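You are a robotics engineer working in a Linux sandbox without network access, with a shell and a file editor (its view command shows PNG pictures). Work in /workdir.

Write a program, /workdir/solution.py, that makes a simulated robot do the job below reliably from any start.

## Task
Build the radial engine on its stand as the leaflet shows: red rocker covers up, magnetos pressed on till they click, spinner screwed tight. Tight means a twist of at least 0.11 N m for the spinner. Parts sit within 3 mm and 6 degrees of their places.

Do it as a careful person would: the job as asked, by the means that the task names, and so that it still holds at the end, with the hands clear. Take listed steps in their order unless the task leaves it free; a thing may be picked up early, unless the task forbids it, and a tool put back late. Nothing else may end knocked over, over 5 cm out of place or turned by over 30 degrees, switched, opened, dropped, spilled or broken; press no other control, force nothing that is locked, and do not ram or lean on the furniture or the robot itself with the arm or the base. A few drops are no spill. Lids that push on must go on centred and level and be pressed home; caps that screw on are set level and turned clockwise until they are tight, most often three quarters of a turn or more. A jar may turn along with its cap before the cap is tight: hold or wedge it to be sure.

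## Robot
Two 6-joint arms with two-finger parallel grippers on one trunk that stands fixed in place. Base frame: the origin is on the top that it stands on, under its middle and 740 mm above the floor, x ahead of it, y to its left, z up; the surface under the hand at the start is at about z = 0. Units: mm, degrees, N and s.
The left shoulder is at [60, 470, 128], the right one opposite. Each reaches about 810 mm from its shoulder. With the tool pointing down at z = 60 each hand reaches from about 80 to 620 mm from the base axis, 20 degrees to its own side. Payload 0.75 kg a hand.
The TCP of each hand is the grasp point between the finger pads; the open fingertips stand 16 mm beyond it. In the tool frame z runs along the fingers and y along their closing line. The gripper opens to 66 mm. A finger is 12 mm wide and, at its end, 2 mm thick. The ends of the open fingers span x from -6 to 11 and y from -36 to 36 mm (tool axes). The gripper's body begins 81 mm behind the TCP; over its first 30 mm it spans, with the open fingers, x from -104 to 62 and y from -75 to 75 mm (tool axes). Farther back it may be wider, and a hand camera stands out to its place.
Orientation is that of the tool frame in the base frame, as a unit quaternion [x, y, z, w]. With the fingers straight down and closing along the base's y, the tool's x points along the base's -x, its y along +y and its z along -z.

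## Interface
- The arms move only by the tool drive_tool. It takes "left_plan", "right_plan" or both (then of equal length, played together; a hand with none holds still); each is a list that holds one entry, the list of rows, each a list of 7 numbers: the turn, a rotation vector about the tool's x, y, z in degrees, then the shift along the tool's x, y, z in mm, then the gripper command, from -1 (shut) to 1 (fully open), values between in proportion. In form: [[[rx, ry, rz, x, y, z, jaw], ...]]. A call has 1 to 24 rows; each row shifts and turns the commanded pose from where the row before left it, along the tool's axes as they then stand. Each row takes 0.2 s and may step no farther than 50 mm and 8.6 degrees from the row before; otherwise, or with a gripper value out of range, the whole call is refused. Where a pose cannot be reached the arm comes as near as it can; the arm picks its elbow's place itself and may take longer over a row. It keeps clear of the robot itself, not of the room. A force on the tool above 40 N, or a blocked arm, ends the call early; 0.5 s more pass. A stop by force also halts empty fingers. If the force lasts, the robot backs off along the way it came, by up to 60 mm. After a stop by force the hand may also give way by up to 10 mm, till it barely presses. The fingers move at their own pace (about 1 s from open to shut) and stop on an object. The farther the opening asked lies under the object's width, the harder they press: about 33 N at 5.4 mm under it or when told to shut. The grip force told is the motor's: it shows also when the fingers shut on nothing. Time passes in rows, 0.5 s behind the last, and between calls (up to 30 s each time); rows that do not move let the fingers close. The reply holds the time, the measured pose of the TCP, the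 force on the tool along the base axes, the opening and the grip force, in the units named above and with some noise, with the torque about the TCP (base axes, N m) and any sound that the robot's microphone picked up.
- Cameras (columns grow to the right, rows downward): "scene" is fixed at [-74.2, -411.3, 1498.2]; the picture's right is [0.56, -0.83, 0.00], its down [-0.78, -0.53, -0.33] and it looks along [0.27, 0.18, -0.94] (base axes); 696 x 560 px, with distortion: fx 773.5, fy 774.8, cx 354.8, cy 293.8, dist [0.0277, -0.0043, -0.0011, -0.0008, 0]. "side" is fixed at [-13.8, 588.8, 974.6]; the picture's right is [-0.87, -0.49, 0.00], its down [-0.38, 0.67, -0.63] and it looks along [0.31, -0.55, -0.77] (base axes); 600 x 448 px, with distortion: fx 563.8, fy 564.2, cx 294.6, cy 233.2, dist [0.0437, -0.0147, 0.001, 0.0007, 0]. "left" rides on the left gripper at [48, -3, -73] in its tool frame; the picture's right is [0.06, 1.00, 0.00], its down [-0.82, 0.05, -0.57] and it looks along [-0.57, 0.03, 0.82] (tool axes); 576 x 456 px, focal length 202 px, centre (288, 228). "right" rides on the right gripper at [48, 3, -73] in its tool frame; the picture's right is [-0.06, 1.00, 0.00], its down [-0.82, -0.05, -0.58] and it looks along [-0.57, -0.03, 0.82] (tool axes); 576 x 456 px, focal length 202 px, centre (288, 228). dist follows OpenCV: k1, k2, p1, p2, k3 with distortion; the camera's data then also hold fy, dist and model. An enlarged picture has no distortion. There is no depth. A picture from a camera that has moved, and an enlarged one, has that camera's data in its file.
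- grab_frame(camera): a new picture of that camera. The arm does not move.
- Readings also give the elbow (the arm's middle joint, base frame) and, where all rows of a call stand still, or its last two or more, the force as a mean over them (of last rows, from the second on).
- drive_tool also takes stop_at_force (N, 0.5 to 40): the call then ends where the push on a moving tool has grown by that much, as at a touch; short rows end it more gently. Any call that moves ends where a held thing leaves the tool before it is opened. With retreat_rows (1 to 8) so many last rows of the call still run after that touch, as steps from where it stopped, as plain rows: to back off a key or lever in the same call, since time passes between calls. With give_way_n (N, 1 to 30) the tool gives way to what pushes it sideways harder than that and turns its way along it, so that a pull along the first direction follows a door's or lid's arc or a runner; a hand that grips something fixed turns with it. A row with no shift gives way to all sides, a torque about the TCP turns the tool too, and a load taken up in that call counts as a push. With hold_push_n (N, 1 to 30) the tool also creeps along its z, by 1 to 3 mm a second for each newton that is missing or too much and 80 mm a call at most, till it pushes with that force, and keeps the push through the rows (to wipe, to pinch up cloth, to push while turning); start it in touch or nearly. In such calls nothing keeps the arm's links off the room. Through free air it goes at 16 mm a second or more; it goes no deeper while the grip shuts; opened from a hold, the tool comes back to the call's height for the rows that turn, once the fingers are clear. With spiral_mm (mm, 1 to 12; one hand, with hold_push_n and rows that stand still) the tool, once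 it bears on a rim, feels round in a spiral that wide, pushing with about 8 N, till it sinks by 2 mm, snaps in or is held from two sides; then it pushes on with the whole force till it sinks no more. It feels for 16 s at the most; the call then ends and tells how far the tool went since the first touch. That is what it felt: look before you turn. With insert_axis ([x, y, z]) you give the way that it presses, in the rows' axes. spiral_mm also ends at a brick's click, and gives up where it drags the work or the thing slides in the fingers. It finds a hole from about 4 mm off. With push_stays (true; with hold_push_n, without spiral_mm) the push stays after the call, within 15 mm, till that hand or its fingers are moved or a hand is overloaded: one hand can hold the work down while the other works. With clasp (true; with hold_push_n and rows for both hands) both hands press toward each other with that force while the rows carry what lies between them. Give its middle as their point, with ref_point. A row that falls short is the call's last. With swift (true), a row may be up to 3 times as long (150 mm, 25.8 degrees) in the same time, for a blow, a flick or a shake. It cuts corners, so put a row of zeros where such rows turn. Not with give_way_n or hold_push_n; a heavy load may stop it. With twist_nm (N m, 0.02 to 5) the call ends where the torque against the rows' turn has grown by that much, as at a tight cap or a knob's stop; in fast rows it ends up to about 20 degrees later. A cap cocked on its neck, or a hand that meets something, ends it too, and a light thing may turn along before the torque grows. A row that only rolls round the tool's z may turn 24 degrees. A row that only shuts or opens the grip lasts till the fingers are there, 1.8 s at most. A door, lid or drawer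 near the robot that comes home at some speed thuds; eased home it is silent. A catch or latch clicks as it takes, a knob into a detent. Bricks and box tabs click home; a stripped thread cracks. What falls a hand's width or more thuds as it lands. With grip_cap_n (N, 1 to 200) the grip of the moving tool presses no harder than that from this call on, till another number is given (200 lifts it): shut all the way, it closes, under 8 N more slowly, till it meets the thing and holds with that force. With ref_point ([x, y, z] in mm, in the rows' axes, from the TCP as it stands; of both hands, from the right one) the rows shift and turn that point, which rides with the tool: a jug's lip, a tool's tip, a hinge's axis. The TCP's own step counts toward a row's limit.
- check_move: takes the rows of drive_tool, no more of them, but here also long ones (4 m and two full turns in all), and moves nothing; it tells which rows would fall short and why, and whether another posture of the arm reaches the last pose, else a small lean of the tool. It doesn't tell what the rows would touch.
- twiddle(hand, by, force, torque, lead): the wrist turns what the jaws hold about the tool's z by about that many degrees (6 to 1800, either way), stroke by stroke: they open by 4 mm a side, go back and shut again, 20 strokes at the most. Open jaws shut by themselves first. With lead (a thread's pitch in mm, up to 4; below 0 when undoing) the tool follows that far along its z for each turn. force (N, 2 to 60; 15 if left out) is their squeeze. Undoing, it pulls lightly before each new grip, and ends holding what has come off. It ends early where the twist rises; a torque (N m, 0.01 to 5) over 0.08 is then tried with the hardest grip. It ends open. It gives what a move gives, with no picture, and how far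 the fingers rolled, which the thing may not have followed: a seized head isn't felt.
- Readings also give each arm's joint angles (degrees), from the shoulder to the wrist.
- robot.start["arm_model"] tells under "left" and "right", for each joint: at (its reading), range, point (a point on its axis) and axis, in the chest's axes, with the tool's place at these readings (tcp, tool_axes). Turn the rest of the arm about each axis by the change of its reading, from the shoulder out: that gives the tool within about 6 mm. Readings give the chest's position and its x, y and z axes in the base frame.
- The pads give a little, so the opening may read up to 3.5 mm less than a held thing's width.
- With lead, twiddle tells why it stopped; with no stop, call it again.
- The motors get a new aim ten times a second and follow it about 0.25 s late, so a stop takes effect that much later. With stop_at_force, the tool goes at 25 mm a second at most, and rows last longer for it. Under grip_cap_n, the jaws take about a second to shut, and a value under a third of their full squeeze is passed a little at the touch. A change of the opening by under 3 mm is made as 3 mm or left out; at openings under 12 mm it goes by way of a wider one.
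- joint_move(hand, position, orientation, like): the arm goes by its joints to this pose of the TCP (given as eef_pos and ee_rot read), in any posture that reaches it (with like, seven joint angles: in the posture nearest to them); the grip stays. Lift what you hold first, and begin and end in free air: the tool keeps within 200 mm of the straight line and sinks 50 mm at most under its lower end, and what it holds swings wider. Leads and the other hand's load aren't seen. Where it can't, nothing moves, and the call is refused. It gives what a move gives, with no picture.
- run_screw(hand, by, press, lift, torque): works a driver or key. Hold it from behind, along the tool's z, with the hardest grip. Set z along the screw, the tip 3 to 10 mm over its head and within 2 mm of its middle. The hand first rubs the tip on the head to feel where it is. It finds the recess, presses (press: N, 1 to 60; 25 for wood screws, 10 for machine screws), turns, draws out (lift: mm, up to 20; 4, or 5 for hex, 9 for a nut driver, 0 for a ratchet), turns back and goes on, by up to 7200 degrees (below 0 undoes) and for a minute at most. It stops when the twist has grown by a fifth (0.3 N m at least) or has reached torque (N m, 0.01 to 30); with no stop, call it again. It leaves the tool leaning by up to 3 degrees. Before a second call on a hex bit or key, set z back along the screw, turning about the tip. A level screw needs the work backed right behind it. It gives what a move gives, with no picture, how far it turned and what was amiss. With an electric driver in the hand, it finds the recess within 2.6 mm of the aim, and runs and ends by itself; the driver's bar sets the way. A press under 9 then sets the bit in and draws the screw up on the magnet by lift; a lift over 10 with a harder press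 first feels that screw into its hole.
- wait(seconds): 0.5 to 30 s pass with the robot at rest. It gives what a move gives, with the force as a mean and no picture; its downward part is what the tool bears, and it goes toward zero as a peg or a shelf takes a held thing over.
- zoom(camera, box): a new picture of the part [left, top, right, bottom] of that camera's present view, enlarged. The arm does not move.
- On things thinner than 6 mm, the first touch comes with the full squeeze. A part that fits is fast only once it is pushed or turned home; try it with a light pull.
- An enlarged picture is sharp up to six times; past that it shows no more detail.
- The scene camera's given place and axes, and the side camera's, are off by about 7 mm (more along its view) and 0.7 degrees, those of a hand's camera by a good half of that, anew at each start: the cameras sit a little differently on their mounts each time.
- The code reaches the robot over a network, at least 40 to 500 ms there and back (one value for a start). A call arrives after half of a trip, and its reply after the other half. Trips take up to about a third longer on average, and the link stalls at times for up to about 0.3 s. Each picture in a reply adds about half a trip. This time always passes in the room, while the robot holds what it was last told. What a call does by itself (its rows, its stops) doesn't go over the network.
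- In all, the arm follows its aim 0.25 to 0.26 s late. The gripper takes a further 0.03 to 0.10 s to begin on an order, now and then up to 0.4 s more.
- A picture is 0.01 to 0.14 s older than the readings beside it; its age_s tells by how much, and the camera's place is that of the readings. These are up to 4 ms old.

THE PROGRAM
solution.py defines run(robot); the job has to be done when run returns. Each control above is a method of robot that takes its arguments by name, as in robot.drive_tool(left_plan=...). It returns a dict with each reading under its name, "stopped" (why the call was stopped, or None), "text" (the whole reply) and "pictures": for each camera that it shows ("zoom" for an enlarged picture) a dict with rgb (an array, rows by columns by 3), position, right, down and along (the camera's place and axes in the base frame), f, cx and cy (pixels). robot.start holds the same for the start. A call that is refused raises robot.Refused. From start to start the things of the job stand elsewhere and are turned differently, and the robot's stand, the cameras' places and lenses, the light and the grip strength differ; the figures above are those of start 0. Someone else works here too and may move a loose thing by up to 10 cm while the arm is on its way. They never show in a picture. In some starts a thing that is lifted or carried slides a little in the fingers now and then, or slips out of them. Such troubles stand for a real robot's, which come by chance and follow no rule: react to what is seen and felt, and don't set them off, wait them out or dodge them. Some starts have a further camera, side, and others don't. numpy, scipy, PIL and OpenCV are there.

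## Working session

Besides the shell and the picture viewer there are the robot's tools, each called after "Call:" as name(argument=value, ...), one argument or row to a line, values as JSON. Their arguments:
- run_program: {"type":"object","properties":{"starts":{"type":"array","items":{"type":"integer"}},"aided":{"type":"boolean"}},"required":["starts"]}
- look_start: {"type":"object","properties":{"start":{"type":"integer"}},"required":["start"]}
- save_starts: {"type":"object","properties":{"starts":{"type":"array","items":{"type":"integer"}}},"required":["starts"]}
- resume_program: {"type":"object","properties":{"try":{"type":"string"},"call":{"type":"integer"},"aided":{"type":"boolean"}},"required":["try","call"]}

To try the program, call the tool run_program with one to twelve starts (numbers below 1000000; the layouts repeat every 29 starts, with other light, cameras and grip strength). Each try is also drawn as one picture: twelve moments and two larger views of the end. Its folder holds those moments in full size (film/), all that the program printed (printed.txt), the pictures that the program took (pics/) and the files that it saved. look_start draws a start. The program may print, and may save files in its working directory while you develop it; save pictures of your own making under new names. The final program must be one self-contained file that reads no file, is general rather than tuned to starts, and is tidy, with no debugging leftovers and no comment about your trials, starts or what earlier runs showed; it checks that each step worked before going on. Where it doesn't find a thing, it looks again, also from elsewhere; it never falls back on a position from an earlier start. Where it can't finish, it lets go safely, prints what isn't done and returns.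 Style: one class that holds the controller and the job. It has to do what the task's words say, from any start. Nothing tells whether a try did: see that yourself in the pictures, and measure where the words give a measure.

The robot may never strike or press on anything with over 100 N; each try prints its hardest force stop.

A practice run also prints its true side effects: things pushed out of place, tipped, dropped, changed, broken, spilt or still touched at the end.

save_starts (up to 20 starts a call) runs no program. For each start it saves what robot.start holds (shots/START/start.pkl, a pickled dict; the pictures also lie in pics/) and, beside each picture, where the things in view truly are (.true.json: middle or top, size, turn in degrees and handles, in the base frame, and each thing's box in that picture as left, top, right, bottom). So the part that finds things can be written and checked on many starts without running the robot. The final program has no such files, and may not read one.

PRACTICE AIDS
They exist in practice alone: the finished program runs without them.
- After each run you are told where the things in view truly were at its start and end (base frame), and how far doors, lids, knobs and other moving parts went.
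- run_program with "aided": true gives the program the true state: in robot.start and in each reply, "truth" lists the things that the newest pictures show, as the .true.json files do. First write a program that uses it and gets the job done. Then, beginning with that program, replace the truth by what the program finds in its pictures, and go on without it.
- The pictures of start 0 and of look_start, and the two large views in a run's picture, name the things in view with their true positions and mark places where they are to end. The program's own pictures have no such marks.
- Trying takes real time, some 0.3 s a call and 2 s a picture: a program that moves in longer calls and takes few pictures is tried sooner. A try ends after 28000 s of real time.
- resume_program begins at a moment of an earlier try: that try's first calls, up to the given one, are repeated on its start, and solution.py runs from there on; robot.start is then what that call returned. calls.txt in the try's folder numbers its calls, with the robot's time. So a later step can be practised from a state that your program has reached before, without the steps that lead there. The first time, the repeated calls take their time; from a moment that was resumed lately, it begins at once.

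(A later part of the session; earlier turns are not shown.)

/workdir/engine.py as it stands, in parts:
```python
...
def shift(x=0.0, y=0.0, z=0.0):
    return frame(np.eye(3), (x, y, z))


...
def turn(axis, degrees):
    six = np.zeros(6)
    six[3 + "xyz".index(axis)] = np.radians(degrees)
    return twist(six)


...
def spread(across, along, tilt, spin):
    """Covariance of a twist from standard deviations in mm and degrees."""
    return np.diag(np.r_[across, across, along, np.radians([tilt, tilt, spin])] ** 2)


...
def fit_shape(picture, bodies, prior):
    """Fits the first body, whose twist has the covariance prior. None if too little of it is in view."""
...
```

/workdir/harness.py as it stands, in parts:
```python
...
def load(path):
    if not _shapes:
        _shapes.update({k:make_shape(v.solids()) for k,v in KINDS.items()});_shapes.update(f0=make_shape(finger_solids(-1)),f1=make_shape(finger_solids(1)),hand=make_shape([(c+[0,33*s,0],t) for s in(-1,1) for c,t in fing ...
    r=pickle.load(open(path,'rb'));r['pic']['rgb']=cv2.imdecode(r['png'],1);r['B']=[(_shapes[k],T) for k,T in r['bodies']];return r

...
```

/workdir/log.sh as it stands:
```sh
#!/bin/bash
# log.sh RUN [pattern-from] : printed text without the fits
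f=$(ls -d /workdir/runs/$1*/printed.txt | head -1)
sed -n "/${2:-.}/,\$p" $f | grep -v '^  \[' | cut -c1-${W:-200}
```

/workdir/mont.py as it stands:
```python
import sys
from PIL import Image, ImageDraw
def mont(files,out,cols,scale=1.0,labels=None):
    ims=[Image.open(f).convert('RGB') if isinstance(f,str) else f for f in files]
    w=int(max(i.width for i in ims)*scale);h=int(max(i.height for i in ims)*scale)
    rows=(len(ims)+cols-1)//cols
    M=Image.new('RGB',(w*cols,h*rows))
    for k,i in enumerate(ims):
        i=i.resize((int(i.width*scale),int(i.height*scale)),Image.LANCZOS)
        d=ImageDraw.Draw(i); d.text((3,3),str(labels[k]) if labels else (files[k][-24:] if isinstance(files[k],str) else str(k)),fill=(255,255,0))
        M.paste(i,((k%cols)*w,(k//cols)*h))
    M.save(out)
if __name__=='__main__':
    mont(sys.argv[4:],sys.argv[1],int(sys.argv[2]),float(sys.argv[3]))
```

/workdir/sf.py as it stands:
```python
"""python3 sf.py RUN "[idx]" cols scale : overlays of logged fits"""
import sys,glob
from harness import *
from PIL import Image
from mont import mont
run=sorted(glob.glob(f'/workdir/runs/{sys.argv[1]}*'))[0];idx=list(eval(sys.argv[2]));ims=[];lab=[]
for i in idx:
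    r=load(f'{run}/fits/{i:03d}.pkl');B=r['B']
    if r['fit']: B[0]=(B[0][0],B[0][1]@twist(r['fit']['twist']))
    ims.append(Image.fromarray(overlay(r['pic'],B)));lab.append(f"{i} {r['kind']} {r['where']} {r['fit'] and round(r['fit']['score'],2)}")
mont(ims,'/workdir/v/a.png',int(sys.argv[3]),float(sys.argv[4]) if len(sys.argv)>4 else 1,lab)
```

```bash
cd /workdir; sed -n '/^STEP 3/,$p' runs/025_start29/printed.txt | cut -c1-150 | head -56; sed -n '/^STEP 5/,$p' runs/025_start36/printed.txt | cut -c1-150 | head -32
```

```text
STEP 3 cylinder
PICK right cylinder [192.  52.   8.] tool z [-0.05  0.3  -0.95] yaw -80
  [62] t=218.7 cylinder  score 0.04 n529 tw [ 6.7  12.9   0.13  0.04 -0.02 -0.46] sd [5.2 5.4 0.9 0.2 0.2 8. ] 0.2s
  [63] t=218.7 cylinder  score 0.06 n518 tw [ 6.73 13.13  0.73 -0.   -0.22 -1.31] sd [ 7.9  8.1  1.   0.4  0.4 10. ] 0.2s
the cylinder is not where it was
PICK right cylinder [258.  62.   8.] tool z [-0.05  0.3  -0.95] yaw -80
  [64] t=225.2 cylinder  score 0.31 n476 tw [-0.91  1.09 -1.46 -0.15 -0.22  0.06] sd [5.2 5.4 1.  0.2 0.2 8. ] 0.2s
  [65] t=225.2 cylinder  score 0.32 n475 tw [-0.91  1.04 -1.45 -0.27 -0.24  0.04] sd [ 8.   8.1  1.1  0.4  0.4 10. ] 0.2s
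  [66] t=227.1 cylinder  score 0.35 n605 tw [-0.14  0.   -0.61  0.03 -0.03 -0.02] sd [0.4 0.3 0.6 0.2 0.2 0.1] 0.1s
  [67] t=227.1 cylinder  score 0.35 n605 tw [-0.14  0.02 -0.61  0.08 -0.02 -0.02] sd [6.  6.  0.7 0.4 0.4 6. ] 0.2s
   s -6.0 |  0.30 -0.64   16.7 | -0.04 -0.08 -0.04 | F [1.8, 2.7, 3.9] w 40.8
   s -6.0 |  0.00 -0.77   10.9 |  0.12 -0.09  0.05 | F [1.6, 2.8, 5.2] w 40.8
   s -6.0 | -0.30 -0.30    5.9 |  0.12 -0.09  0.05 | F [1.8, 2.1, 5.0] w 40.8
   s -5.9 | -1.12 -0.88   -2.2 | -0.31  0.15 -0.14 | F [-3.0, -8.2, 1.7] w 40.8
  lower to 0.0 -> True
  [68] t=235.6 cylinder held score 0.39 n603 tw [-0.56 -0.73 -0.19 -0.08  0.26 -0.24] sd [1.  1.  0.8 1.5 1.5 2. ] 0.1s
  [69] t=235.6 cylinder held score 0.39 n609 tw [-0.56 -0.8  -0.18 -0.24  0.27 -0.27] sd [4.3 1.5 4.1 3.4 8.1 3.6] 0.2s
in hand [ 1.84  0.06 -3.19  0.   -0.72 -0.  ] 26.8 32.0
SLIDE cylinder [ 2.59 -0.06 -2.59  0.    0.72  0.  ] 235.6
  [70] t=245.1 cylinder held score 0.24 n622 tw [ 0.04  0.18  0.04  0.46 -0.08  0.08] sd [0.4 0.4 0.5 0.7 0.5 0.5] 0.1s
  [71] t=245.1 cylinder held score 0.25 n626 tw [ 0.05  0.14  0.03  0.4  -0.09  0.05] sd [4.2 1.1 4.  3.1 8.  3. ] 0.2s
  [72] t=245.1 stand  score 0.29 n1647 tw [ 0.08  0.14  0.12  0.09  0.09 -0.07] sd [0.7 0.7 0.5 0.1 0.1 0.3] 0.2s
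  [73] t=245.1 stand  score 0.29 n1656 tw [ 0.07  0.15  0.13  0.09  0.1  -0.09] sd [6.  6.  0.5 0.3 0.3 6. ] 0.3s
   s -2.2 |  0.21  1.32   29.2 |  0.22  0.33  0.13 | F [1.2, 1.7, 4.4] w 26.8
   s -2.2 |  0.22  1.01   26.7 |  0.14  0.26  0.15 | F [1.5, 2.2, 4.7] w 26.8
   s -2.2 |  0.11  0.91   24.4 |  0.14  0.26  0.15 | F [1.3, 2.0, 4.8] w 26.8
   s -2.2 |  0.16 -1.13   22.1 | -0.43  0.21  0.09 | F [2.3, 3.3, 4.2] w 26.8
   s -2.2 | -0.00  0.02   19.0 |  0.05 -0.04 -0.37 | F [2.2, 3.5, 4.4] w 26.8
  lower to 18.7 -> True
  lower to 18.8 -> True
   s -0.0 | -0.15 -0.65   16.6 | -0.18  0.03 -0.54 | F [9.6, 14.7, -0.6] w 26.8
   s -2.2 |  0.44 -0.04   16.1 | -0.11 -0.05 -0.52 | F [8.5, 12.4, 0.1] w 26.8
   s -2.2 | -0.43  0.32   13.8 |  0.04 -0.35 -0.30 | F [11.2, 13.5, 0.4] w 26.8
   s -1.5 | -0.20  0.03   12.4 |  0.22 -0.02 -0.11 | F [-0.9, -0.6, 1.8] w 26.8
  lower to 12.3 -> True
   s -5.0 |  0.04 -0.38   10.3 |  0.15  0.05 -0.28 | F [1.7, 1.7, 4.4] w 26.8
   s -1.5 |  0.13  0.02    8.6 |  0.15  0.05 -0.28 | F [1.3, 1.9, 4.9] w 26.8
   s -4.6 |  0.25 -0.01    4.0 | -0.02 -0.05 -0.01 | F [1.6, 2.9, 4.7] w 26.8
  lower to 4.0 -> True
   s -2.5 |  0.34 -0.22    2.7 | -0.02 -0.05 -0.01 | F [1.5, 2.0, 4.6] w 26.8
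   s -2.5 |  0.17 -0.31    0.6 | -0.02 -0.17  0.27 | F [3.1, 4.8, 7.3] w 26.8
   s -1.5 |  0.20 -0.34    0.5 | -0.17 -0.18  0.11 | F [-0.1, 2.8, 9.4] w 26.8
   s -1.5 |  0.31 -0.20    0.4 | -0.02 -0.20  0.11 | F [4.4, 6.8, 12.4] w 26.8
   s -1.5 |  0.41 -0.10    0.3 | -0.02 -0.20  0.11 | F [2.9, 5.7, 14.6] w 26.8
  lower to -0.3 -> False
  [74] t=262.8 cylinder held score 0.23 n613 tw [ 0.09  0.1  -0.09  0.19  0.23 -0.1 ] sd [0.2 0.2 0.4 0.4 0.2 0.1] 0.1s
  [75] t=262.8 cylinder held score 0.23 n617 tw [-0.16  0.19  0.11  0.34  0.73 -0.18] sd [4.1 1.1 4.  3.  8.  3. ] 0.2s
slid True [-0.06 -0.31  0.28 -0.04  0.18  0.05] [2.9, 5.7, 14.6] 26.8 262.8
  [76] t=268.5 stand  score 0.29 n1662 tw [-0.15  0.22 -0.12  0.02  0.03  0.02] sd [0.6 0.6 0.4 0.1 0.1 0.3] 0.2s
  [77] t=268.5 stand  score 0.29 n1663 tw [-0.16  0.23 -0.12  0.02  0.04  0.02] sd [6.  6.  0.5 0.3 0.3 6. ] 0.3s
  [78] t=268.5 cylinder fitted score 0.19 n585 tw [-0.05 -0.31  0.14 -0.09 -0.33 -0.2 ] sd [0.5 0.5 1.1 1.  1.  2. ] 0.1s
  [79] t=268.5 cylinder fitted score 0.19 n594 tw [-0.03 -0.41  0.11 -0.31 -0.38 -0.22] sd [2.1 2.1 4.1 5.1 5.1 5.4] 0.1s
  [80] t=271.9 stand  score 0.27 n1809 tw [ 0.23 -0.12  0.07 -0.02  0.01 -0.06] sd [0.5 0.5 0.3 0.1 0.1 0.3] 0.3s
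  [81] t=271.9 stand  score 0.27 n1808 tw [ 0.22 -0.12  0.08 -0.02  0.03 -0.07] sd [6.  6.  0.4 0.3 0.3 6. ] 0.3s
  [82] t=271.9 cylinder fitted score 0.20 n598 tw [ 0.08  0.12  0.    0.85 -0.4   0.01] sd [0.5 0.5 1.1 1.  1.  2. ] 0.1s
  [83] t=271.9 cylinder fitted score 0.19 n596 tw [ 0.14  0.25 -0.04  1.15 -0.52  0.03] sd [2.1 2.1 4.1 5.1 5.1 5.4] 0.1s
STEP 5 cylinder
PICK right cylinder [224. 128.   8.] tool z [ 0.12  0.29 -0.95] yaw -112
  [100] t=369.3 cylinder  score 0.37 n462 tw [-2.02 -3.65 -0.31  0.   -0.   10.29] sd [5.1 5.3 0.8 0.2 0.2 8. ] 0.1s
  [101] t=369.3 cylinder  score 0.36 n463 tw [-2.02 -3.65 -0.31  0.01 -0.   10.29] sd [ 7.8  8.   0.8  0.4  0.4 10. ] 0.2s
  [102] t=371.5 cylinder  score 0.40 n602 tw [-0.27  0.29 -0.21  0.03 -0.04 -0.1 ] sd [0.4 0.4 0.6 0.2 0.2 0.2] 0.1s
  [103] t=371.5 cylinder  score 0.40 n600 tw [-0.26  0.31 -0.22  0.08 -0.07 -0.11] sd [6.  6.  0.7 0.4 0.4 6. ] 0.2s
   s -6.0 |  0.31 -1.02   25.6 | -0.19  0.04 -5.08 | F [1.2, 4.7, 4.6] w 41.0
   s -6.0 | -0.90  0.01   23.8 | -0.05 -0.02 -4.83 | F [0.7, 1.4, 4.7] w 41.0
  lower to 0.0 -> False
the fingers did not take the cylinder well
PICK right cylinder [352. 106.   8.] tool z [ 0.1   0.39 -0.91] yaw -104
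  [104] t=393.3 cylinder  score 0.34 n450 tw [ 1.04 -0.4   0.13  0.06  0.06  2.32] sd [5.1 5.3 0.8 0.2 0.2 8. ] 0.1s
  [105] t=393.3 cylinder  score 0.34 n451 tw [ 1.02 -0.37  0.12  0.15  0.12  2.33] sd [ 7.9  8.   0.8  0.4  0.4 10. ] 0.2s
  [106] t=395.4 cylinder  score 0.43 n608 tw [ 0.6  -0.01  0.8   0.07  0.09 -0.02] sd [0.4 0.4 0.6 0.2 0.2 0.1] 0.1s
  [107] t=395.4 cylinder  score 0.43 n612 tw [ 0.59  0.04  0.8   0.17  0.14 -0.  ] sd [6.  6.  0.7 0.4 0.4 6. ] 0.2s
   s -6.0 | -3.53 -10.42   25.4 | -0.14 -0.25 -2.36 | F [-9.6, -17.5, -0.9] w 41.0
   s -6.0 | -2.70 -5.53   19.4 |  0.01 -0.28 -0.86 | F [-5.1, -9.4, 1.4] w 41.0
   s -6.0 | -0.59 -3.70   12.4 | -0.05  0.02 -0.29 | F [-10.7, -18.3, -0.1] w 41.0
   s -6.0 | -1.68 -0.15    7.1 |  0.17 -0.13 -0.15 | F [-3.6, -7.5, 3.1] w 41.0
   s -6.0 |  0.77 -0.23    2.0 |  0.25 -0.24 -0.11 | F [-2.9, -5.2, 4.1] w 41.0
   s -2.0 |  0.68  0.07   -0.7 |  0.25 -0.24 -0.11 | F [-4.5, -7.6, 2.8] w 41.0
  lower to 0.0 -> True
  [108] t=408.2 cylinder held score 0.44 n591 tw [ 1.55  3.9  -0.18  0.96 -0.35 -4.44] sd [1.  1.  0.8 1.5 1.5 2. ] 0.1s
  [109] t=408.2 cylinder held score 0.44 n591 tw [ 1.57  3.95 -0.17  1.08 -0.38 -4.43] sd [4.3 1.8 4.7 3.4 8.1 3.6] 0.1s
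in hand [19.81  0.02 -0.95 -0.58 -1.11 -0.71] 27.0 29.0
SLIDE cylinder [18.45 -0.43  6.67 -0.24  1.11 -0.88] 408.2
the cylinder does not go on in this hold
  [110] t=409.9 cylinder held score 0.43 n583 tw [-0.02  0.05 -0.    0.1   0.08  0.  ] sd [1.  1.  1.1 2.  2.  2. ] 0.1s
  [111] t=409.9 cylinder held score 0.43 n582 tw [-0.02  0.06 -0.    0.12  0.08  0.  ] sd [4.4 1.7 4.7 3.6 8.2 3.6] 0.1s
INSPECT [-0.    0.04  0.02 -0.09  0.08 -0.04]
   s -3.0 | -1.09 -8.79   20.3 | -0.44  0.31 -1.54 | F [-9.2, -17.0, -1.3] w 27.0
   s -3.0 | -0.87 -2.72   16.9 | -0.13  0.13 -0.91 | F [-9.6, -16.8, -0.7] w 27.0
```

```bash
cd /workdir; cat > t11.py <<'E'
from harness import *
import glob,collections
rng=np.random.default_rng(int(sys.argv[1]));out=[]
for run in sys.argv[2:]:
    fs=sorted(glob.glob(f'runs/{run}/fits/*.pkl'))
    for f in fs[3::2]:
        r=load(f)
        if not r['fit'] or r['kind']=='hand': continue
        neg=None
        if r['where']=='' or rng.random()<0.3:
            B=r['B'];size=np.ptp(B[0][0].corners,axis=0)[:2].min();a=rng.uniform(0,6.3);d=max(22,0.55*size) if size<100 else 30
            B[0]=(B[0][0],B[0][1]@shift(d*np.cos(a),d*np.sin(a))@turn('z',rng.uniform(-25,25)))
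            pr=r['prior'];g=fit_shape(r['pic'],B,pr if r['where'] else spread(2,.5,.3,3))
            if g: neg=(g.score,g.count)
        out.append((run,f[-7:-4],r['kind'],r['where'],r['fit']['score'],r['fit']['count'],neg))
pickle.dump(out,open(f'/tmp/sc{sys.argv[1]}.pkl','wb'))
E
python3 t11.py 0 025_start43 025_start29 025_start30 & python3 t11.py 1 025_start48 025_start53; wait
python3 - <<'E'
import pickle,numpy as np,collections
d=pickle.load(open('/tmp/sc0.pkl','rb'))+pickle.load(open('/tmp/sc1.pkl','rb'))
g=collections.defaultdict(list)
for r in d: g[r[2],r[3]].append(r)
for k,v in sorted(g.items()):
    s=sorted((r[4],r[5]) for r in v);n=sorted(r[6] for r in v if r[6])[::-1]
    print('%-10s %-6s'%k,len(v),'low',' '.join('%.2f/%d'%x for x in s[:5]),'med %.2f'%s[len(s)//2][0],'| neg',' '.join('%.2f/%d'%x for x in n[:4]))
E
```

```text
cover             7 low 0.08/895 0.36/1389 0.37/1412 0.40/1170 0.42/1434 med 0.40 | neg 0.01/751 0.01/826 0.00/652 -0.00/847
cover      fitted 44 low 0.23/871 0.23/380 0.23/917 0.23/762 0.23/775 med 0.29 | neg 0.06/731 0.06/764 0.05/550 0.03/433
cover      held   13 low 0.31/1205 0.33/1139 0.34/1394 0.34/1143 0.36/1268 med 0.37 | neg 0.02/653
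cylinder          71 low 0.00/473 0.01/689 0.06/518 0.18/466 0.32/475 med 0.43 | neg 0.23/226 0.22/212 0.21/464 0.20/464
cylinder   fitted 30 low 0.19/594 0.19/596 0.21/666 0.23/607 0.26/623 med 0.31 | neg 0.14/348 0.12/196 0.04/362
cylinder   held   129 low 0.18/656 0.18/687 0.18/696 0.19/675 0.21/593 med 0.33 | neg 0.25/139 0.21/228 0.21/489 0.21/170
drum              12 low 0.01/853 0.44/1028 0.46/860 0.52/995 0.52/1003 med 0.54 | neg 0.04/860 0.04/580 0.03/837 0.02/658
drum       fitted 5 low 0.42/871 0.47/845 0.48/842 0.50/853 0.54/605 med 0.48 | neg -0.00/469
drum       held   16 low 0.45/820 0.45/857 0.46/861 0.48/848 0.49/824 med 0.51 | neg 0.11/348 0.08/564 0.03/405 0.02/422
magneto           15 low 0.02/212 0.52/109 0.54/157 0.56/158 0.57/331 med 0.58 | neg 0.21/112 0.09/229 0.09/291 0.06/307
magneto    fitted 6 low 0.32/331 0.36/317 0.37/315 0.37/334 0.41/247 med 0.37 | neg 0.17/192 0.17/104 0.15/125 0.12/76
magneto    held   15 low 0.43/341 0.45/331 0.45/346 0.46/333 0.48/343 med 0.53 | neg 0.22/126 0.11/94
nose              8 low 0.58/562 0.59/567 0.59/570 0.60/480 0.63/430 med 0.63 | neg 0.07/388 0.05/354 0.02/355 0.01/396
nose       fitted 9 low 0.23/164 0.23/156 0.25/478 0.27/482 0.31/537 med 0.31 | neg 0.13/289 0.11/162 0.00/256
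nose       held   12 low 0.31/541 0.33/520 0.39/535 0.40/548 0.45/576 med 0.53 | neg 0.05/289 0.04/374 0.04/303 0.04/316
planet            18 low 0.39/444 0.39/408 0.39/491 0.40/375 0.40/407 med 0.42 | neg 0.05/101 0.05/399 0.05/197 0.05/185
planet     fitted 8 low 0.22/149 0.36/431 0.36/395 0.37/422 0.38/428 med 0.38 | neg 0.04/160 0.03/128
planet     held   19 low 0.37/521 0.37/514 0.43/539 0.43/536 0.43/209 med 0.47 | neg 0.36/140 0.15/305 0.05/246
propeller         12 low 0.43/427 0.45/493 0.48/496 0.48/404 0.52/500 med 0.53 | neg 0.11/165 0.08/195 0.07/274 0.05/284
propeller  fitted 38 low 0.16/89 0.26/313 0.26/174 0.26/107 0.27/197 med 0.34 | neg 0.30/30 0.14/127 0.11/277 0.10/327
propeller  held   14 low 0.42/496 0.44/497 0.46/492 0.47/490 0.48/489 med 0.49 | neg 0.20/62 0.11/133 0.06/213
ring              10 low 0.42/654 0.44/620 0.47/604 0.47/576 0.47/565 med 0.49 | neg 0.19/607 0.14/434 0.12/582 0.12/521
ring       fitted 5 low 0.44/481 0.44/457 0.45/506 0.45/458 0.48/454 med 0.45 | neg 0.13/355 0.10/370 0.09/315
ring       held   15 low 0.40/433 0.42/395 0.43/437 0.45/413 0.45/345 med 0.47 | neg 0.30/468 0.28/514 0.21/397 0.20/401
spinner           6 low 0.50/220 0.53/231 0.53/189 0.54/233 0.56/187 med 0.54 | neg 0.05/130 0.02/138 0.01/111 -0.01/100
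spinner    fitted 16 low 0.38/220 0.42/226 0.43/218 0.44/216 0.45/221 med 0.46 | neg 0.24/92 0.20/112 0.17/67 0.16/57
spinner    held   6 low 0.40/237 0.44/234 0.45/240 0.49/239 0.52/234 med 0.49 | neg 0.04/101 -0.03/98
stand             206 low 0.15/230 0.16/222 0.17/530 0.17/215 0.17/326 med 0.29 | neg 0.21/41 0.15/141 0.14/86 0.12/119
sun               6 low 0.47/306 0.48/558 0.49/653 0.49/536 0.52/604 med 0.49 | neg 0.08/585 0.05/595 0.03/541 0.02/308
sun        fitted 3 low 0.41/444 0.42/456 0.43/182 med 0.42 | neg 0.06/402
sun        held   9 low 0.41/604 0.44/461 0.45/495 0.46/571 0.49/221 med 0.49 | neg 0.09/364 0.05/425
```

```bash
cd /workdir; for s in 43 48 53; do echo "#### $s"; ./log.sh 025_start$s | grep -v '^   s' | grep -v 'lower to' | grep -v '^==' | grep -v '^in hand' | grep -v '^left True' | grep -v '^STEP' | awk '/^slid True/{next} {print}' | cut -c1-150 | awk '/^PICK/{p=$2" "$3" "$4$5$6; next} {if(p!=""){print "> "p; p=""} print}' | head -48; done
```

```text
#### 43
FOUND [('stand', 412, -250, -40)]
FOUND [('ring', 262, -442, 0), ('drum', 264, -444, 0), ('cylinder', 310, -44, -80), ('cylinder', 246, -58, -80), ('cylinder', 374, -30, -72), ('cylind
> right drum [264.-444.
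the drum is not where it was
FOUND [('drum', 268, -532, 0)]
> right drum [268.-532.
   TEXT ['right_mean force: [2.69, 2.24, 7.2]', 'the right tool went since the first touch: [-0.9, 0.4, -44.9]']
> right cylinder [226.34.8.]
SLIDE cylinder [ 1.56 -0.08 -0.97  0.65  0.17  0.32] 264.3
> right cylinder [356.60.8.]
slid False [-0.31  0.06 13.48  0.13  0.29 -0.08] [-5.4, -5.7, 16.8] 27.0 421.0
slid False [-0.62  1.04 14.    0.23  0.5  -0.08] [-6.3, -4.8, 16.0] 27.0 437.5
slid False [-0.77  0.29 13.87  0.13  0.33 -0.01] [-11.0, -7.7, 18.1] 27.0 455.1
the cylinder does not go on in this hold
INSPECT [-0.13 -0.01  0.09 -0.04 -0.13 -0.05]
> right cylinder [359.62.8.]
SLIDE cylinder [ 1.83  0.08 -3.1  -0.18  0.19 -0.78] 485.3
slid False [-0.78  0.68 10.56  1.1   6.6  -0.06] [-10.8, -10.0, 25.1] 27.0 504.6
SLIDE cylinder [ 1.54 -0.01 -3.95 -1.08  6.68 -0.62] 508.6
> right cylinder [440.-18.8.]
SLIDE cylinder [-0.82  0.02 -2.73  0.04 -0.16 -0.49] 549.8
> right magneto [258.-554.
   SOUND 571 heard: snap
> right magneto [256.-576.
the magneto is not where it was
FOUND [('magneto', 208, -574, 0)]
> right magneto [208.-574.
SLIDE magneto [-4.8  -0.03  5.68  0.17 -0.33  0.27] 697.1
the magneto does not go on in this hold
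INSPECT [ 0.04  0.02 -0.06 -0.09  0.07 -0.06]
> right magneto [207.-574.
SLIDE magneto [-2.99 -0.07  4.67  0.32 -0.06  0.22] 725.8
   TEXT ['right_mean force: [-3.34, -1.33, 7.36]', 'the right tool went since the first touch: [-0.2, -0.4, -10.4]', 'heard: snap', 'stopped in row 3 
   SOUND 637 heard: snap
> right sun [448.-574.
   TEXT ['right_mean force: [0.55, -0.56, 6.1]', 'the right tool went since the first touch: [0.1, -0.4, -48.0]', 'stopped in row 3 (right hand): it s
> left propeller [316.134.8.]
INSPECT [-0.04  0.01  0.07  0.04 -0.09 -0.26]
> right spinner [392.-514.
wind False [-0.01, 0.04, 0.02, 0.06, 0.01, 0.03, 0.01, 0.01, 0.07, 0.06, 0.02, 0.04, 0.08, 0.03] 169.91829578329154
wind False [0.07, 0.01, 0.03, 0.05, 0.04, 0.02, 0.05, -0.01, 0.06, 0.03, 0.02, 0.03, 0.01, 0.02] 170.110332669504
wind False [0.09, 0.03, 0.06, 0.09, 0.04, 0.05, 0.01, 0.0, 0.01, 0.03, 0.05, 0.04, 0.06, 0.04] 169.92020872335348
   STOPPED 1037 drive_tool stopped in row 3 (right hand): the torque grew by the amount asked; the commanded pose is now the measured one
wind True [0.02, 0.04, 0.04, -0.16, 0.19, 0.27, 0.25] -66.34827473295083
#### 48
FOUND [('stand', 336, -150, -96)]
FOUND [('ring', 276, -340, 0), ('drum', 276, -340, 0), ('cylinder', 438, 22, -80), ('cylinder', 374, 14, -72), ('cylinder', 310, 4, -80), ('cylinder',
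> right drum [276.-340.
   TEXT ['right_mean force: [-1.1, -0.71, 8.97]', 'the right tool went since the first touch: [0.0, 1.1, -9.1]', 'stopped in row 3 (right hand): it sa
   TEXT ['right_mean force: [1.62, 1.55, 5.94]', 'the right tool went since the first touch: [-0.5, -0.9, -80.9]', 'stopped in row 3 (right hand): it 
> right cylinder [232.88.8.]
SLIDE cylinder [ 0.73  0.02 -1.42 -0.01  0.21 -0.52] 159.2
slid False [-0.31  0.12  9.44  0.03 -0.3  -0.04] [3.1, 3.7, 2.9] 26.9 182.4
SLIDE cylinder [ 0.72  0.03 -1.37 -0.07  0.31 -0.51] 186.7
> right cylinder [294.96.8.]
SLIDE cylinder [-0.22 -0.02  2.68  0.32  0.17  0.17] 233.7
> right cylinder [310.4.8.]
SLIDE cylinder [-1.02  0.1  -2.18 -0.1  -0.11 -0.64] 326.6
> right cylinder [358.102.8.]
SLIDE cylinder [ 1.41  0.03 -2.42  0.26  0.1   0.03] 374.9
> right cylinder [438.22.8.]
SLIDE cylinder [-0.58  0.23 -3.    0.32 -0.06 -0.04] 470.5
> right cover [430.-336.
the cover is not where it was
FOUND [('cover', 360, -358, -96)]
> right cover [360.-358.
   TEXT ['right_mean force: [1.35, 0.38, 6.35]', 'the right tool went since the first touch: [-0.7, 0.0, -63.1]', 'stopped in row 3 (right hand): it s
   TEXT ['right_mean force: [0.93, -3.37, 8.6]', 'the right tool went since the first touch: [0.0, 0.1, -3.1]']
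> right magneto [212.-466.
   SOUND 460 heard: snap
> right magneto [262.-470.
SLIDE magneto [ 0.11  0.02 -1.55 -0.47 -0.25  0.43] 650.9
   SOUND 492 heard: snap
> right planet [318.-468.
SLIDE planet [-1.91 -0.01 -0.04 -0.39 -0.12  0.71] 702.0
> right sun [452.-484.
   TEXT ['right_mean force: [4.54, 4.03, 6.66]', 'the right tool went since the first touch: [0.2, -0.4, -45.6]']
> right nose [438.110.8.]
   TEXT ['right_mean force: [-1.2, 0.61, 7.36]', 'the right tool went since the first touch: [-0.3, -0.3, -13.5]', 'stopped in row 3 (right hand): it 
   TEXT ['right_mean force: [-3.39, -3.8, 8.64]', 'the right tool went since the first touch: [-0.1, -0.3, -7.7]', 'stopped in row 3 (right hand): it 
   TEXT ['right_mean force: [-5.63, -5.95, 9.66]', 'the right tool went since the first touch: [-0.3, 0.2, -2.2]', 'stopped in row 3 (right hand): it 
> left propeller [326.180.8.]
INSPECT [-0.08  0.01 -0.1  -0.2  -9.29  0.01]
> right propeller [246.-4.8.]
SLIDE propeller [-1.73 -0.04 -0.12 -0.02 -0.32  0.23] 1013.6
   TEXT ['right_mean force: [1.79, 1.6, 8.8]', 'the right tool went since the first touch: [-0.6, 0.1, -13.3]', 'stopped in row 3 (right hand): it san
   TEXT ['right_mean force: [0.29, 0.64, 9.14]', 'the right tool went since the first touch: [-0.4, -0.1, -16.4]', 'stopped in row 3 (right hand): it 
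> right spinner [398.-418.
wind False [0.03, 0.01, 0.04, 0.01, 0.01, 0.02, -0.02, 0.03, 0.02, 0.01, 0.04, 0.02, 0.02, 0.05] 171.30756395175092
wind False [0.06, 0.01, 0.03, 0.02, 0.07, 0.03, 0.05, 0.05, 0.02, 0.07, 0.07, 0.09, 0.06, 0.03] 170.230405007718
wind False [0.06, 0.05, 0.05, 0.07, 0.07, 0.02, 0.08, 0.05, 0.05, 0.04, 0.02, 0.02, 0.04, 0.05] 169.56258803763677
wind False [0.07, 0.06, 0.02, 0.04, 0.01, 0.07, 0.07, 0.03, 0.07, 0.05, 0.06, 0.04, 0.04, 0.05] 170.7133029068951
wind True [0.05, 0.02, 0.23, 0.24, 0.42] -90.51773564504408
#### 53
FOUND [('stand', 338, -204, -112)]
FOUND [('ring', 288, -370, 0), ('drum', 288, -372, 0), ('cylinder', 196, -12, -72), ('cylinder', 322, 22, -72), ('cylinder', 260, 2, -72), ('cylinder'
> right drum [288.-372.
SLIDE drum [-1.3  -0.14 -1.63  0.01 -0.27 -0.19] 88.5
   TEXT ['right_mean force: [1.44, 1.8, 5.15]', 'the right tool went since the first touch: [-1.1, -0.7, -81.7]']
> right cylinder [196.-12.8.]
slid False [-0.58 -0.03  6.27  0.05 -0.12 -0.23] [-2.8, -2.2, 0.6] 26.9 162.1
> right cylinder [238.94.8.]
SLIDE cylinder [ 0.12  0.11 -1.74 -0.32 -0.31 -0.04] 310.7
> right cylinder [300.110.8.]
SLIDE cylinder [ 1.11  0.15 -3.   -0.46  0.02 -0.08] 363.3
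> right cylinder [322.22.8.]
SLIDE cylinder [-0.91  0.22  1.63 -0.04  0.19  0.67] 408.9
> right cylinder [386.40.8.]
SLIDE cylinder [-3.37 -0.    1.92  0.34 -0.36  1.57] 453.1
> right cover [440.-352.
   TEXT ['right_mean force: [-0.08, 0.03, 9.3]', 'the right tool went since the first touch: [0.0, -0.3, -0.1]']
slid False [-0.06  0.53 65.15 -0.24  0.82 -1.17] [7.9, 6.2, 9.8] 56.9 536.4
   TEXT ['right_mean force: [-1.29, -0.32, 9.54]', 'the right tool went since the first touch: [0.0, -0.2, -0.1]']
slid False [-0.41  0.37 65.47  0.24  0.4   0.75] [-2.1, -3.6, 4.2] 56.9 574.9
   TEXT ['right_mean force: [1.9, 2.34, 6.36]', 'the right tool went since the first touch: [-0.8, -0.2, -52.3]']
> right magneto [236.-502.
SLIDE magneto [ 0.71  0.15  1.66 -0.32  0.3   0.01] 637.1
   SOUND 509 heard: snap
> right magneto [286.-502.
   SOUND 541 heard: snap
> right planet [334.-492.
   TEXT ['right_mean force: [2.04, 2.41, 8.24]', 'the right tool went since the first touch: [-0.7, -2.3, -12.1]', 'stopped in row 3 (right hand): it 
> right sun [478.-500.
   TEXT ['right_mean force: [2.86, 1.25, 7.51]', 'the right tool went since the first touch: [-1.3, -1.1, -45.7]']
> right nose [370.126.8.]
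SLIDE nose [-5.74 -0.01  6.18 -0.26 -0.01  0.27] 914.7
the nose does not go on in this hold
INSPECT [ 0.34  0.04 -0.58 -0.01  0.01 -0.01]
> right nose [372.134.8.]
   TEXT ['right_mean force: [-1.84, -2.37, 7.39]', 'the right tool went since the first touch: [0.8, 0.2, -22.4]', 'stopped in row 3 (right hand): it 
> left propeller [258.182.8.]
INSPECT [ 0.    0.01  0.04 -0.01  0.06 -0.09]
> right propeller [193.-12.8.]
SLIDE propeller [ 1.44  0.08 -1.88  0.15 -0.07  0.69] 1033.9
> right spinner [418.-438.
SLIDE spinner [-1.91  0.02 -1.98  0.02 -0.93 -0.12] 1076.0
wind False [0.03, 0.01, 0.03, 0.07, 0.05, 0.03, 0.02, 0.03, 0.05, 0.04, 0.05, 0.0, -0.01, 0.02] 169.91740966197932
wind False [0.02, 0.02, 0.05, 0.02, 0.02, 0.04, 0.04, 0.06, 0.06, 0.04, 0.04, 0.04, 0.0, 0.04] 169.42136387692935
wind False [0.02, 0.09, 0.09, 0.09, 0.05, 0.01, 0.05, 0.09, 0.04, 0.01, 0.02, -0.02, 0.08, 0.03] 170.23795128201232
   STOPPED 948 drive_tool stopped in row 3 (right hand): the torque grew by the amount asked; the commanded pose is now the measured one
wind True [0.04, 0.03, 0.02, 0.17, 0.19, 0.27, 0.22] -84.94893320857584
```

```bash
cd /workdir; grep -v '^  \[.*sd \[[4-8]' runs/025_start43/printed.txt | sed -n '/^PICK right cylinder \[356/,$p' | cut -c1-130 | head -52; echo ...;  grep -v '^  \[.*sd \[[4-8]' runs/025_start43/printed.txt | sed -n '/^PICK right magneto \[ 208/,$p' | cut -c1-130 | head -12; echo ...;  grep -v '^  \[.*sd \[[4-8]' runs/025_start53/printed.txt | sed -n '/^PICK right nose/,$p' | cut -c1-130 | head -12
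```

```text
PICK right cylinder [356.  60.   8.] tool z [-0.05  0.3  -0.95] yaw -80
  [127] t=395.1 cylinder  score 0.46 n465 tw [-0.79  3.52  0.61  0.02 -0.05  1.54] sd [ 7.9  7.9  0.8  0.4  0.4 10. ] 0.2s
  [128] t=396.7 cylinder  score 0.48 n611 tw [-0.11  0.05 -0.36 -0.08 -0.05 -0.12] sd [0.4 0.3 0.5 0.2 0.2 0.1] 0.1s
   s -6.0 |  0.78 -0.03   14.9 |  0.06  0.09  0.06 | F [-3.1, -3.6, 3.2] w 40.7
   s -6.0 |  1.56  0.18   10.1 |  0.17 -0.10 -0.22 | F [1.2, 0.5, 5.0] w 40.7
   s -6.0 |  0.81 -0.74    2.7 |  0.08 -0.18 -0.34 | F [2.6, 1.5, 4.5] w 40.7
   s -2.7 | -0.35 -0.15    0.3 |  0.07 -0.07  0.00 | F [-2.3, -5.8, 3.3] w 40.7
  lower to 0.0 -> True
  [130] t=404.0 cylinder held score 0.49 n603 tw [-0.01 -0.09 -0.22 -0.   -0.13  0.04] sd [1.  1.  0.8 1.5 1.5 2. ] 0.1s
in hand [-0.28  0.01  0.7   0.09  0.18 -0.04] 27.0 21.7
  [132] t=410.5 cylinder held score 0.30 n595 tw [-0.03 -0.07  0.04 -0.17  0.05 -0.07] sd [0.3 0.4 0.5 0.6 0.5 0.5] 0.1s
  [134] t=410.5 stand  score 0.26 n1121 tw [ 0.15  0.21  0.32  0.11 -0.02  0.11] sd [0.7 0.7 0.5 0.1 0.1 0.3] 0.2s
   s -2.2 | -0.45 -0.10   28.4 |  0.06  0.08  0.07 | F [-1.8, -0.9, 3.3] w 27.0
   s -2.2 | -0.33  0.13   26.7 |  0.04  0.04  0.32 | F [0.4, -0.6, 5.0] w 27.0
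   s -2.2 | -0.18  0.20   24.8 |  0.05  0.05  0.22 | F [0.9, 0.9, 5.0] w 27.0
   s -2.2 |  0.23  0.23   22.6 |  0.06  0.10 -0.10 | F [0.3, -1.6, 4.4] w 27.0
   s -2.2 | -0.34 -0.19   19.7 |  0.13  0.27 -0.27 | F [0.7, 0.5, 4.4] w 27.0
   s -1.5 |  0.32 -0.68   18.5 | -0.12 -0.01 -0.24 | F [1.1, -0.1, 4.8] w 27.0
  lower to 18.7 -> True
  lower to 18.8 -> True
   s -0.0 | -1.11 -0.81   16.1 | -0.37  0.39 -0.26 | F [-4.8, -3.3, -0.3] w 27.0
   s -2.2 | -0.11 -0.43   15.6 | -0.30  0.02 -0.15 | F [-2.7, -2.1, 4.8] w 27.0
   s -2.2 |  0.29 -0.64   14.1 | -0.34 -0.17 -0.03 | F [-0.9, -2.2, 8.2] w 27.0
   s -1.8 |  0.22 -0.61   14.1 |  0.43 -0.09 -0.06 | F [-2.9, -3.0, 11.8] w 27.0
   s -1.5 |  0.22 -0.61   14.0 |  0.43 -0.09 -0.06 | F [-7.1, -5.6, 12.5] w 27.0
   s -1.5 | -0.09 -0.34   13.4 |  0.02 -0.08 -0.09 | F [-5.4, -5.7, 16.8] w 27.0
  lower to 12.3 -> False
  [136] t=421.0 cylinder held score 0.31 n606 tw [-0.02 -0.04 -0.02  0.07  0.25  0.  ] sd [0.2 0.2 0.4 0.4 0.2 0.1] 0.1s
slid False [-0.31  0.06 13.48  0.13  0.29 -0.08] [-5.4, -5.7, 16.8] 27.0 421.0
  [138] t=426.7 cylinder held score 0.31 n603 tw [-0.07  0.07  0.03  0.13  0.3  -0.03] sd [0.3 0.3 0.4 0.6 0.5 0.5] 0.1s
  [140] t=426.7 stand  score 0.25 n1116 tw [-0.16 -0.37 -0.04  0.    0.06  0.02] sd [0.6 0.6 0.4 0.1 0.1 0.3] 0.2s
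   s -2.2 |  0.43  0.43   29.8 |  0.09 -0.04 -0.00 | F [0.6, 0.7, 5.1] w 27.0
   s -2.2 |  0.11  0.31   27.1 |  0.02  0.06  0.00 | F [0.8, 0.4, 4.7] w 27.0
   s -2.2 | -0.50  0.03   25.5 |  0.12  0.11  0.01 | F [1.4, 0.9, 5.5] w 27.0
   s -2.2 |  0.33 -0.22   22.3 |  0.02  0.05 -0.01 | F [0.3, 0.8, 4.9] w 27.0
   s -2.2 |  0.13 -0.94   19.4 |  0.04 -0.20 -0.05 | F [1.8, 0.6, 3.8] w 27.0
   s -1.5 | -0.30 -0.96   18.1 | -0.02 -0.11 -0.05 | F [-2.7, -1.5, 2.1] w 27.0
  lower to 18.7 -> True
  lower to 18.8 -> True
   s -0.0 | -1.03 -0.11   17.2 | -0.09 -0.01 -0.04 | F [-6.9, -3.5, -0.5] w 27.0
   s -2.2 | -0.66 -0.30   16.4 | -0.15  0.01 -0.56 | F [-4.7, -2.6, 2.0] w 27.0
   s -2.2 |  0.91 -0.86   14.5 |  0.08 -0.04 -0.13 | F [-1.7, -1.7, 7.2] w 27.0
   s -2.2 |  0.94 -0.85   14.4 |  0.14 -0.13 -0.14 | F [-7.5, -5.4, 11.3] w 27.0
   s -1.5 |  0.94 -0.85   14.2 |  0.14 -0.13 -0.14 | F [-4.4, -4.4, 16.3] w 27.0
   s -1.5 |  0.79 -0.81   14.1 |  0.27 -0.34 -0.10 | F [-6.3, -4.8, 16.0] w 27.0
  lower to 12.3 -> False
  [142] t=437.5 cylinder held score 0.30 n593 tw [ 0.   -0.03  0.02  0.05  0.11  0.03] sd [0.2 0.2 0.4 0.3 0.2 0.1] 0.1s
slid False [-0.62  1.04 14.    0.23  0.5  -0.08] [-6.3, -4.8, 16.0] 27.0 437.5
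  [144] t=443.4 cylinder held score 0.31 n602 tw [-0.04  0.07  0.05  0.12  0.17 -0.03] sd [0.3 0.3 0.4 0.6 0.5 0.5] 0.1s
  [146] t=443.4 stand  score 0.24 n1091 tw [ 0.23  0.23 -0.08  0.04 -0.06 -0.06] sd [0.6 0.6 0.4 0.1 0.1 0.3] 0.2s
   s -2.2 |  0.76  0.78   29.6 |  0.20 -0.01 -0.27 | F [-0.7, -0.1, 2.6] w 27.0
   s -2.2 | -0.68  0.03   27.1 |  0.07  0.19 -0.32 | F [0.3, 0.2, 4.3] w 27.0
...
PICK right magneto [ 208. -574.    4.] tool z [-0.14 -0.51 -0.85] yaw 75
  [228] t=688.7 magneto  score 0.59 n163 tw [ 0.06  0.07  0.53 -0.12  0.03  0.  ] sd [0.6 0.6 0.9 0.8 0.8 0.2] 0.1s
   s -6.0 |  0.45 -0.16   15.9 | -0.07  0.03  0.20 | F [0.1, 2.6, 5.9] w 30.1
   s -6.0 | -0.28 -0.27   10.1 |  0.06 -0.04  0.03 | F [0.1, 0.1, 5.2] w 30.1
   s -6.0 |  0.20 -0.03    4.1 |  0.04 -0.04  0.01 | F [0.9, 0.2, 5.0] w 30.1
   s -4.1 |  0.08 -0.06    4.0 | -0.14 -0.04 -0.07 | F [1.1, 0.5, 6.2] w 30.1
   s -1.5 | -0.05 -0.05    4.0 | -0.12  0.12 -0.12 | F [0.6, 0.3, 4.6] w 30.1
  lower to 0.0 -> False
  [230] t=697.1 magneto held score 0.57 n160 tw [-0.88  0.33  0.28  0.01 -0.16 -0.  ] sd [1.  1.  0.8 1.5 1.5 0.1] 0.1s
  [231] t=697.1 magneto held score 0.56 n160 tw [-0.91  0.35  0.29  0.05 -0.1  -0.25] sd [2.2 5.  4.1 7.9 3.9 3. ] 0.2s
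in hand [-0.35 -1.05  7.37 -0.24  0.37  0.14] 14.6 21.8
SLIDE magneto [-4.8  -0.03  5.68  0.17 -0.33  0.27] 697.1
...
PICK right nose [370. 126.   8.] tool z [ 0.46  0.26 -0.85] yaw -150
  [310] t=906.5 nose  score 0.59 n563 tw [ 0.27  0.18 -1.16 -0.03 -0.21 -0.01] sd [0.3 0.3 0.5 0.1 0.1 0.2] 0.1s
   s -6.0 |  0.60  0.92   14.3 |  0.09 -0.03  0.17 | F [8.7, 22.3, -0.7] w 65.8
   s -6.0 | -1.05 -0.47    5.6 | -0.22  0.16  0.21 | F [2.7, 7.7, 2.4] w 65.8
   s -5.6 |  1.13  0.13    4.7 |  0.27  0.03  0.34 | F [1.8, 7.3, 3.6] w 65.8
  lower to 0.0 -> False
  [312] t=914.7 nose held score 0.59 n570 tw [ 1.29  1.01  4.12  0.4  -0.33 -0.  ] sd [1.  1.  0.8 1.5 1.5 0.1] 0.1s
in hand [1.39 0.8  8.28 0.07 0.03 0.37] 56.6 27.5
SLIDE nose [-5.74 -0.01  6.18 -0.26 -0.01  0.27] 914.7
the nose does not go on in this hold
  [314] t=916.1 nose held score 0.59 n564 tw [ 0.   -0.06  0.73 -0.   -0.02 -0.  ] sd [1.  1.  1.1 2.  2.  0.1] 0.1s
INSPECT [ 0.34  0.04 -0.58 -0.01  0.01 -0.01]
```

View /workdir/runs/025_start43/film.png

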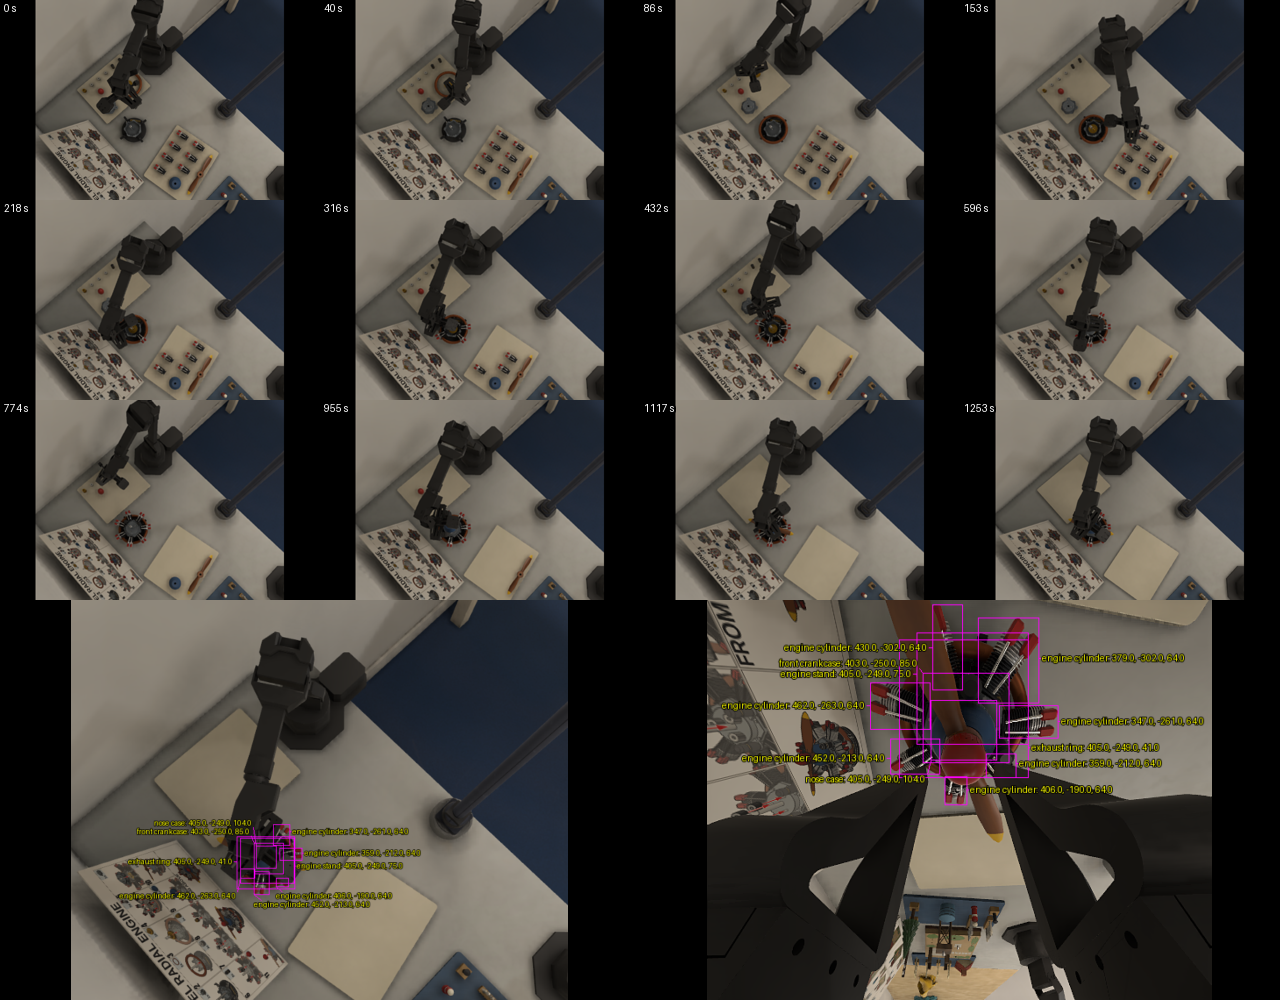

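```bash
cd /workdir; python3 sf.py 025_start43 "[134,136,142]" 3 1.0; grep -v '^  \[.*sd \[[4-8]' runs/025_start43/printed.txt | sed -n '/^PICK right cylinder \[359/,$p' | cut -c1-130 | sed -n '10,52p'
```

```text
SLIDE cylinder [ 1.83  0.08 -3.1  -0.18  0.19 -0.78] 485.3
  [158] t=491.5 cylinder held score 0.30 n582 tw [-0.04 -0.12  0.01 -0.28  0.08 -0.09] sd [0.3 0.4 0.5 0.6 0.5 0.5] 0.1s
  [160] t=491.5 stand  score 0.24 n1092 tw [-0.1   0.34  0.7   0.05 -0.01  0.15] sd [0.7 0.7 0.4 0.1 0.1 0.3] 0.2s
   s -2.2 | -0.60  0.47   29.3 |  0.24  0.15 -0.06 | F [0.7, -0.7, 4.4] w 27.0
   s -2.2 |  0.17  0.78   27.3 |  0.27  0.31 -0.04 | F [0.0, -0.1, 4.3] w 27.0
   s -2.2 |  0.61  0.58   25.3 |  0.11 -0.06 -0.20 | F [0.7, -0.8, 5.1] w 27.0
   s -2.2 | -0.28 -0.02   23.1 | -0.07 -0.05  0.04 | F [1.0, -0.7, 4.8] w 27.0
   s -2.2 |  0.22  0.54   20.5 |  0.01 -0.03  0.30 | F [0.7, 0.4, 5.0] w 27.0
   s -1.8 | -1.08  0.20   18.9 | -0.15  0.01  0.29 | F [-0.1, -0.1, 4.3] w 27.0
  lower to 18.7 -> True
  lower to 18.8 -> True
   s -0.0 | -0.99 -1.12   17.4 | -0.09  0.22 -0.09 | F [-3.5, -1.3, 1.7] w 27.0
   s -2.2 |  0.72 -0.99   15.7 | -0.07 -0.03 -0.13 | F [-1.0, -1.1, 2.9] w 27.0
   s -2.2 |  0.65 -0.91   14.2 | -0.10 -0.20 -0.10 | F [-1.1, -1.5, 4.3] w 27.0
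   s -1.9 |  0.42 -0.85   13.7 | -0.14 -0.25  0.24 | F [-0.6, -2.7, 8.1] w 27.0
   s -1.5 |  0.62 -0.75   13.5 | -0.08 -0.08  0.17 | F [-2.0, -3.3, 11.4] w 27.0
   s -1.5 |  0.25 -0.54   12.9 | -0.03 -0.18  0.16 | F [-5.4, -5.4, 15.3] w 27.0
   s -1.5 |  0.07 -0.76   11.9 |  0.16 -0.09  0.35 | F [-6.8, -6.5, 14.7] w 27.2
  lower to 12.3 -> True
   s -5.0 |  0.37 -0.25   10.1 |  0.15 -0.08  0.28 | F [-10.7, -9.6, 22.7] w 27.0
   s -1.5 |  0.37 -0.15   10.1 |  0.15 -0.08  0.28 | F [-10.8, -10.0, 25.1] w 27.0
  lower to 4.0 -> False
  [162] t=504.6 cylinder held score 0.19 n572 tw [ 1.18 -0.27 -1.99  0.26 -0.11 -0.13] sd [0.2 0.2 0.3 0.4 0.2 0.1] 0.1s
slid False [-0.78  0.68 10.56  1.1   6.6  -0.06] [-10.8, -10.0, 25.1] 27.0 504.6
SLIDE cylinder [ 1.54 -0.01 -3.95 -1.08  6.68 -0.62] 508.6
  [164] t=510.8 cylinder held score 0.34 n653 tw [-0.01  0.11  0.1   0.07 -0.1   0.  ] sd [0.3 0.4 0.5 0.7 0.5 0.5] 0.1s
  [166] t=510.8 stand  score 0.26 n1045 tw [-0.46  0.06  0.13 -0.04  0.08 -0.01] sd [0.6 0.6 0.4 0.1 0.1 0.3] 0.2s
   s -2.2 |  0.12  0.70   30.3 | -0.20  0.06  0.17 | F [-0.2, 0.1, 4.9] w 27.0
   s -2.2 |  0.98 -0.24   28.2 | -0.20  0.08  0.01 | F [0.3, 0.8, 4.4] w 27.0
   s -2.2 |  0.60 -0.66   25.6 |  0.07 -0.17  0.14 | F [1.5, 0.6, 4.7] w 27.0
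   s -2.2 |  0.49 -0.67   24.2 |  0.20 -0.36  0.03 | F [0.9, -0.1, 5.2] w 27.0
   s -2.2 | -0.13  0.88   21.8 |  0.11  0.01 -0.10 | F [-2.1, -0.8, 1.6] w 27.0
   s -2.2 | -0.13  0.38   19.6 | -0.06  0.02  0.15 | F [0.4, 0.6, 5.2] w 27.0
   s -1.5 | -0.32  0.07   17.6 | -0.06  0.02  0.14 | F [0.1, 0.5, 4.4] w 27.0
  lower to 18.7 -> True
  lower to 18.8 -> True
   s -0.0 | -0.28 -0.48   17.3 | -0.07  0.30 -0.09 | F [-7.3, -2.7, -2.0] w 27.0
   s -2.2 | -0.05 -0.90   14.6 | -0.21  0.08 -0.12 | F [2.2, 0.0, 3.6] w 27.0
   s -2.2 |  0.61 -1.12   13.6 | -0.19 -0.17 -0.15 | F [-0.5, -0.7, 5.8] w 27.0
   s -1.5 |  0.54 -1.09   13.4 | -0.16 -0.02 -0.03 | F [-1.5, -2.5, 8.8] w 27.0
   s -1.5 |  0.47 -0.98   13.3 | -0.10 -0.12 -0.04 | F [-1.5, -2.8, 14.2] w 27.0
   s -1.5 | -0.26 -0.85    8.8 | -0.08  0.33 -0.42 | F [-1.0, -2.2, 5.7] w 27.0
  lower to 12.3 -> True
```

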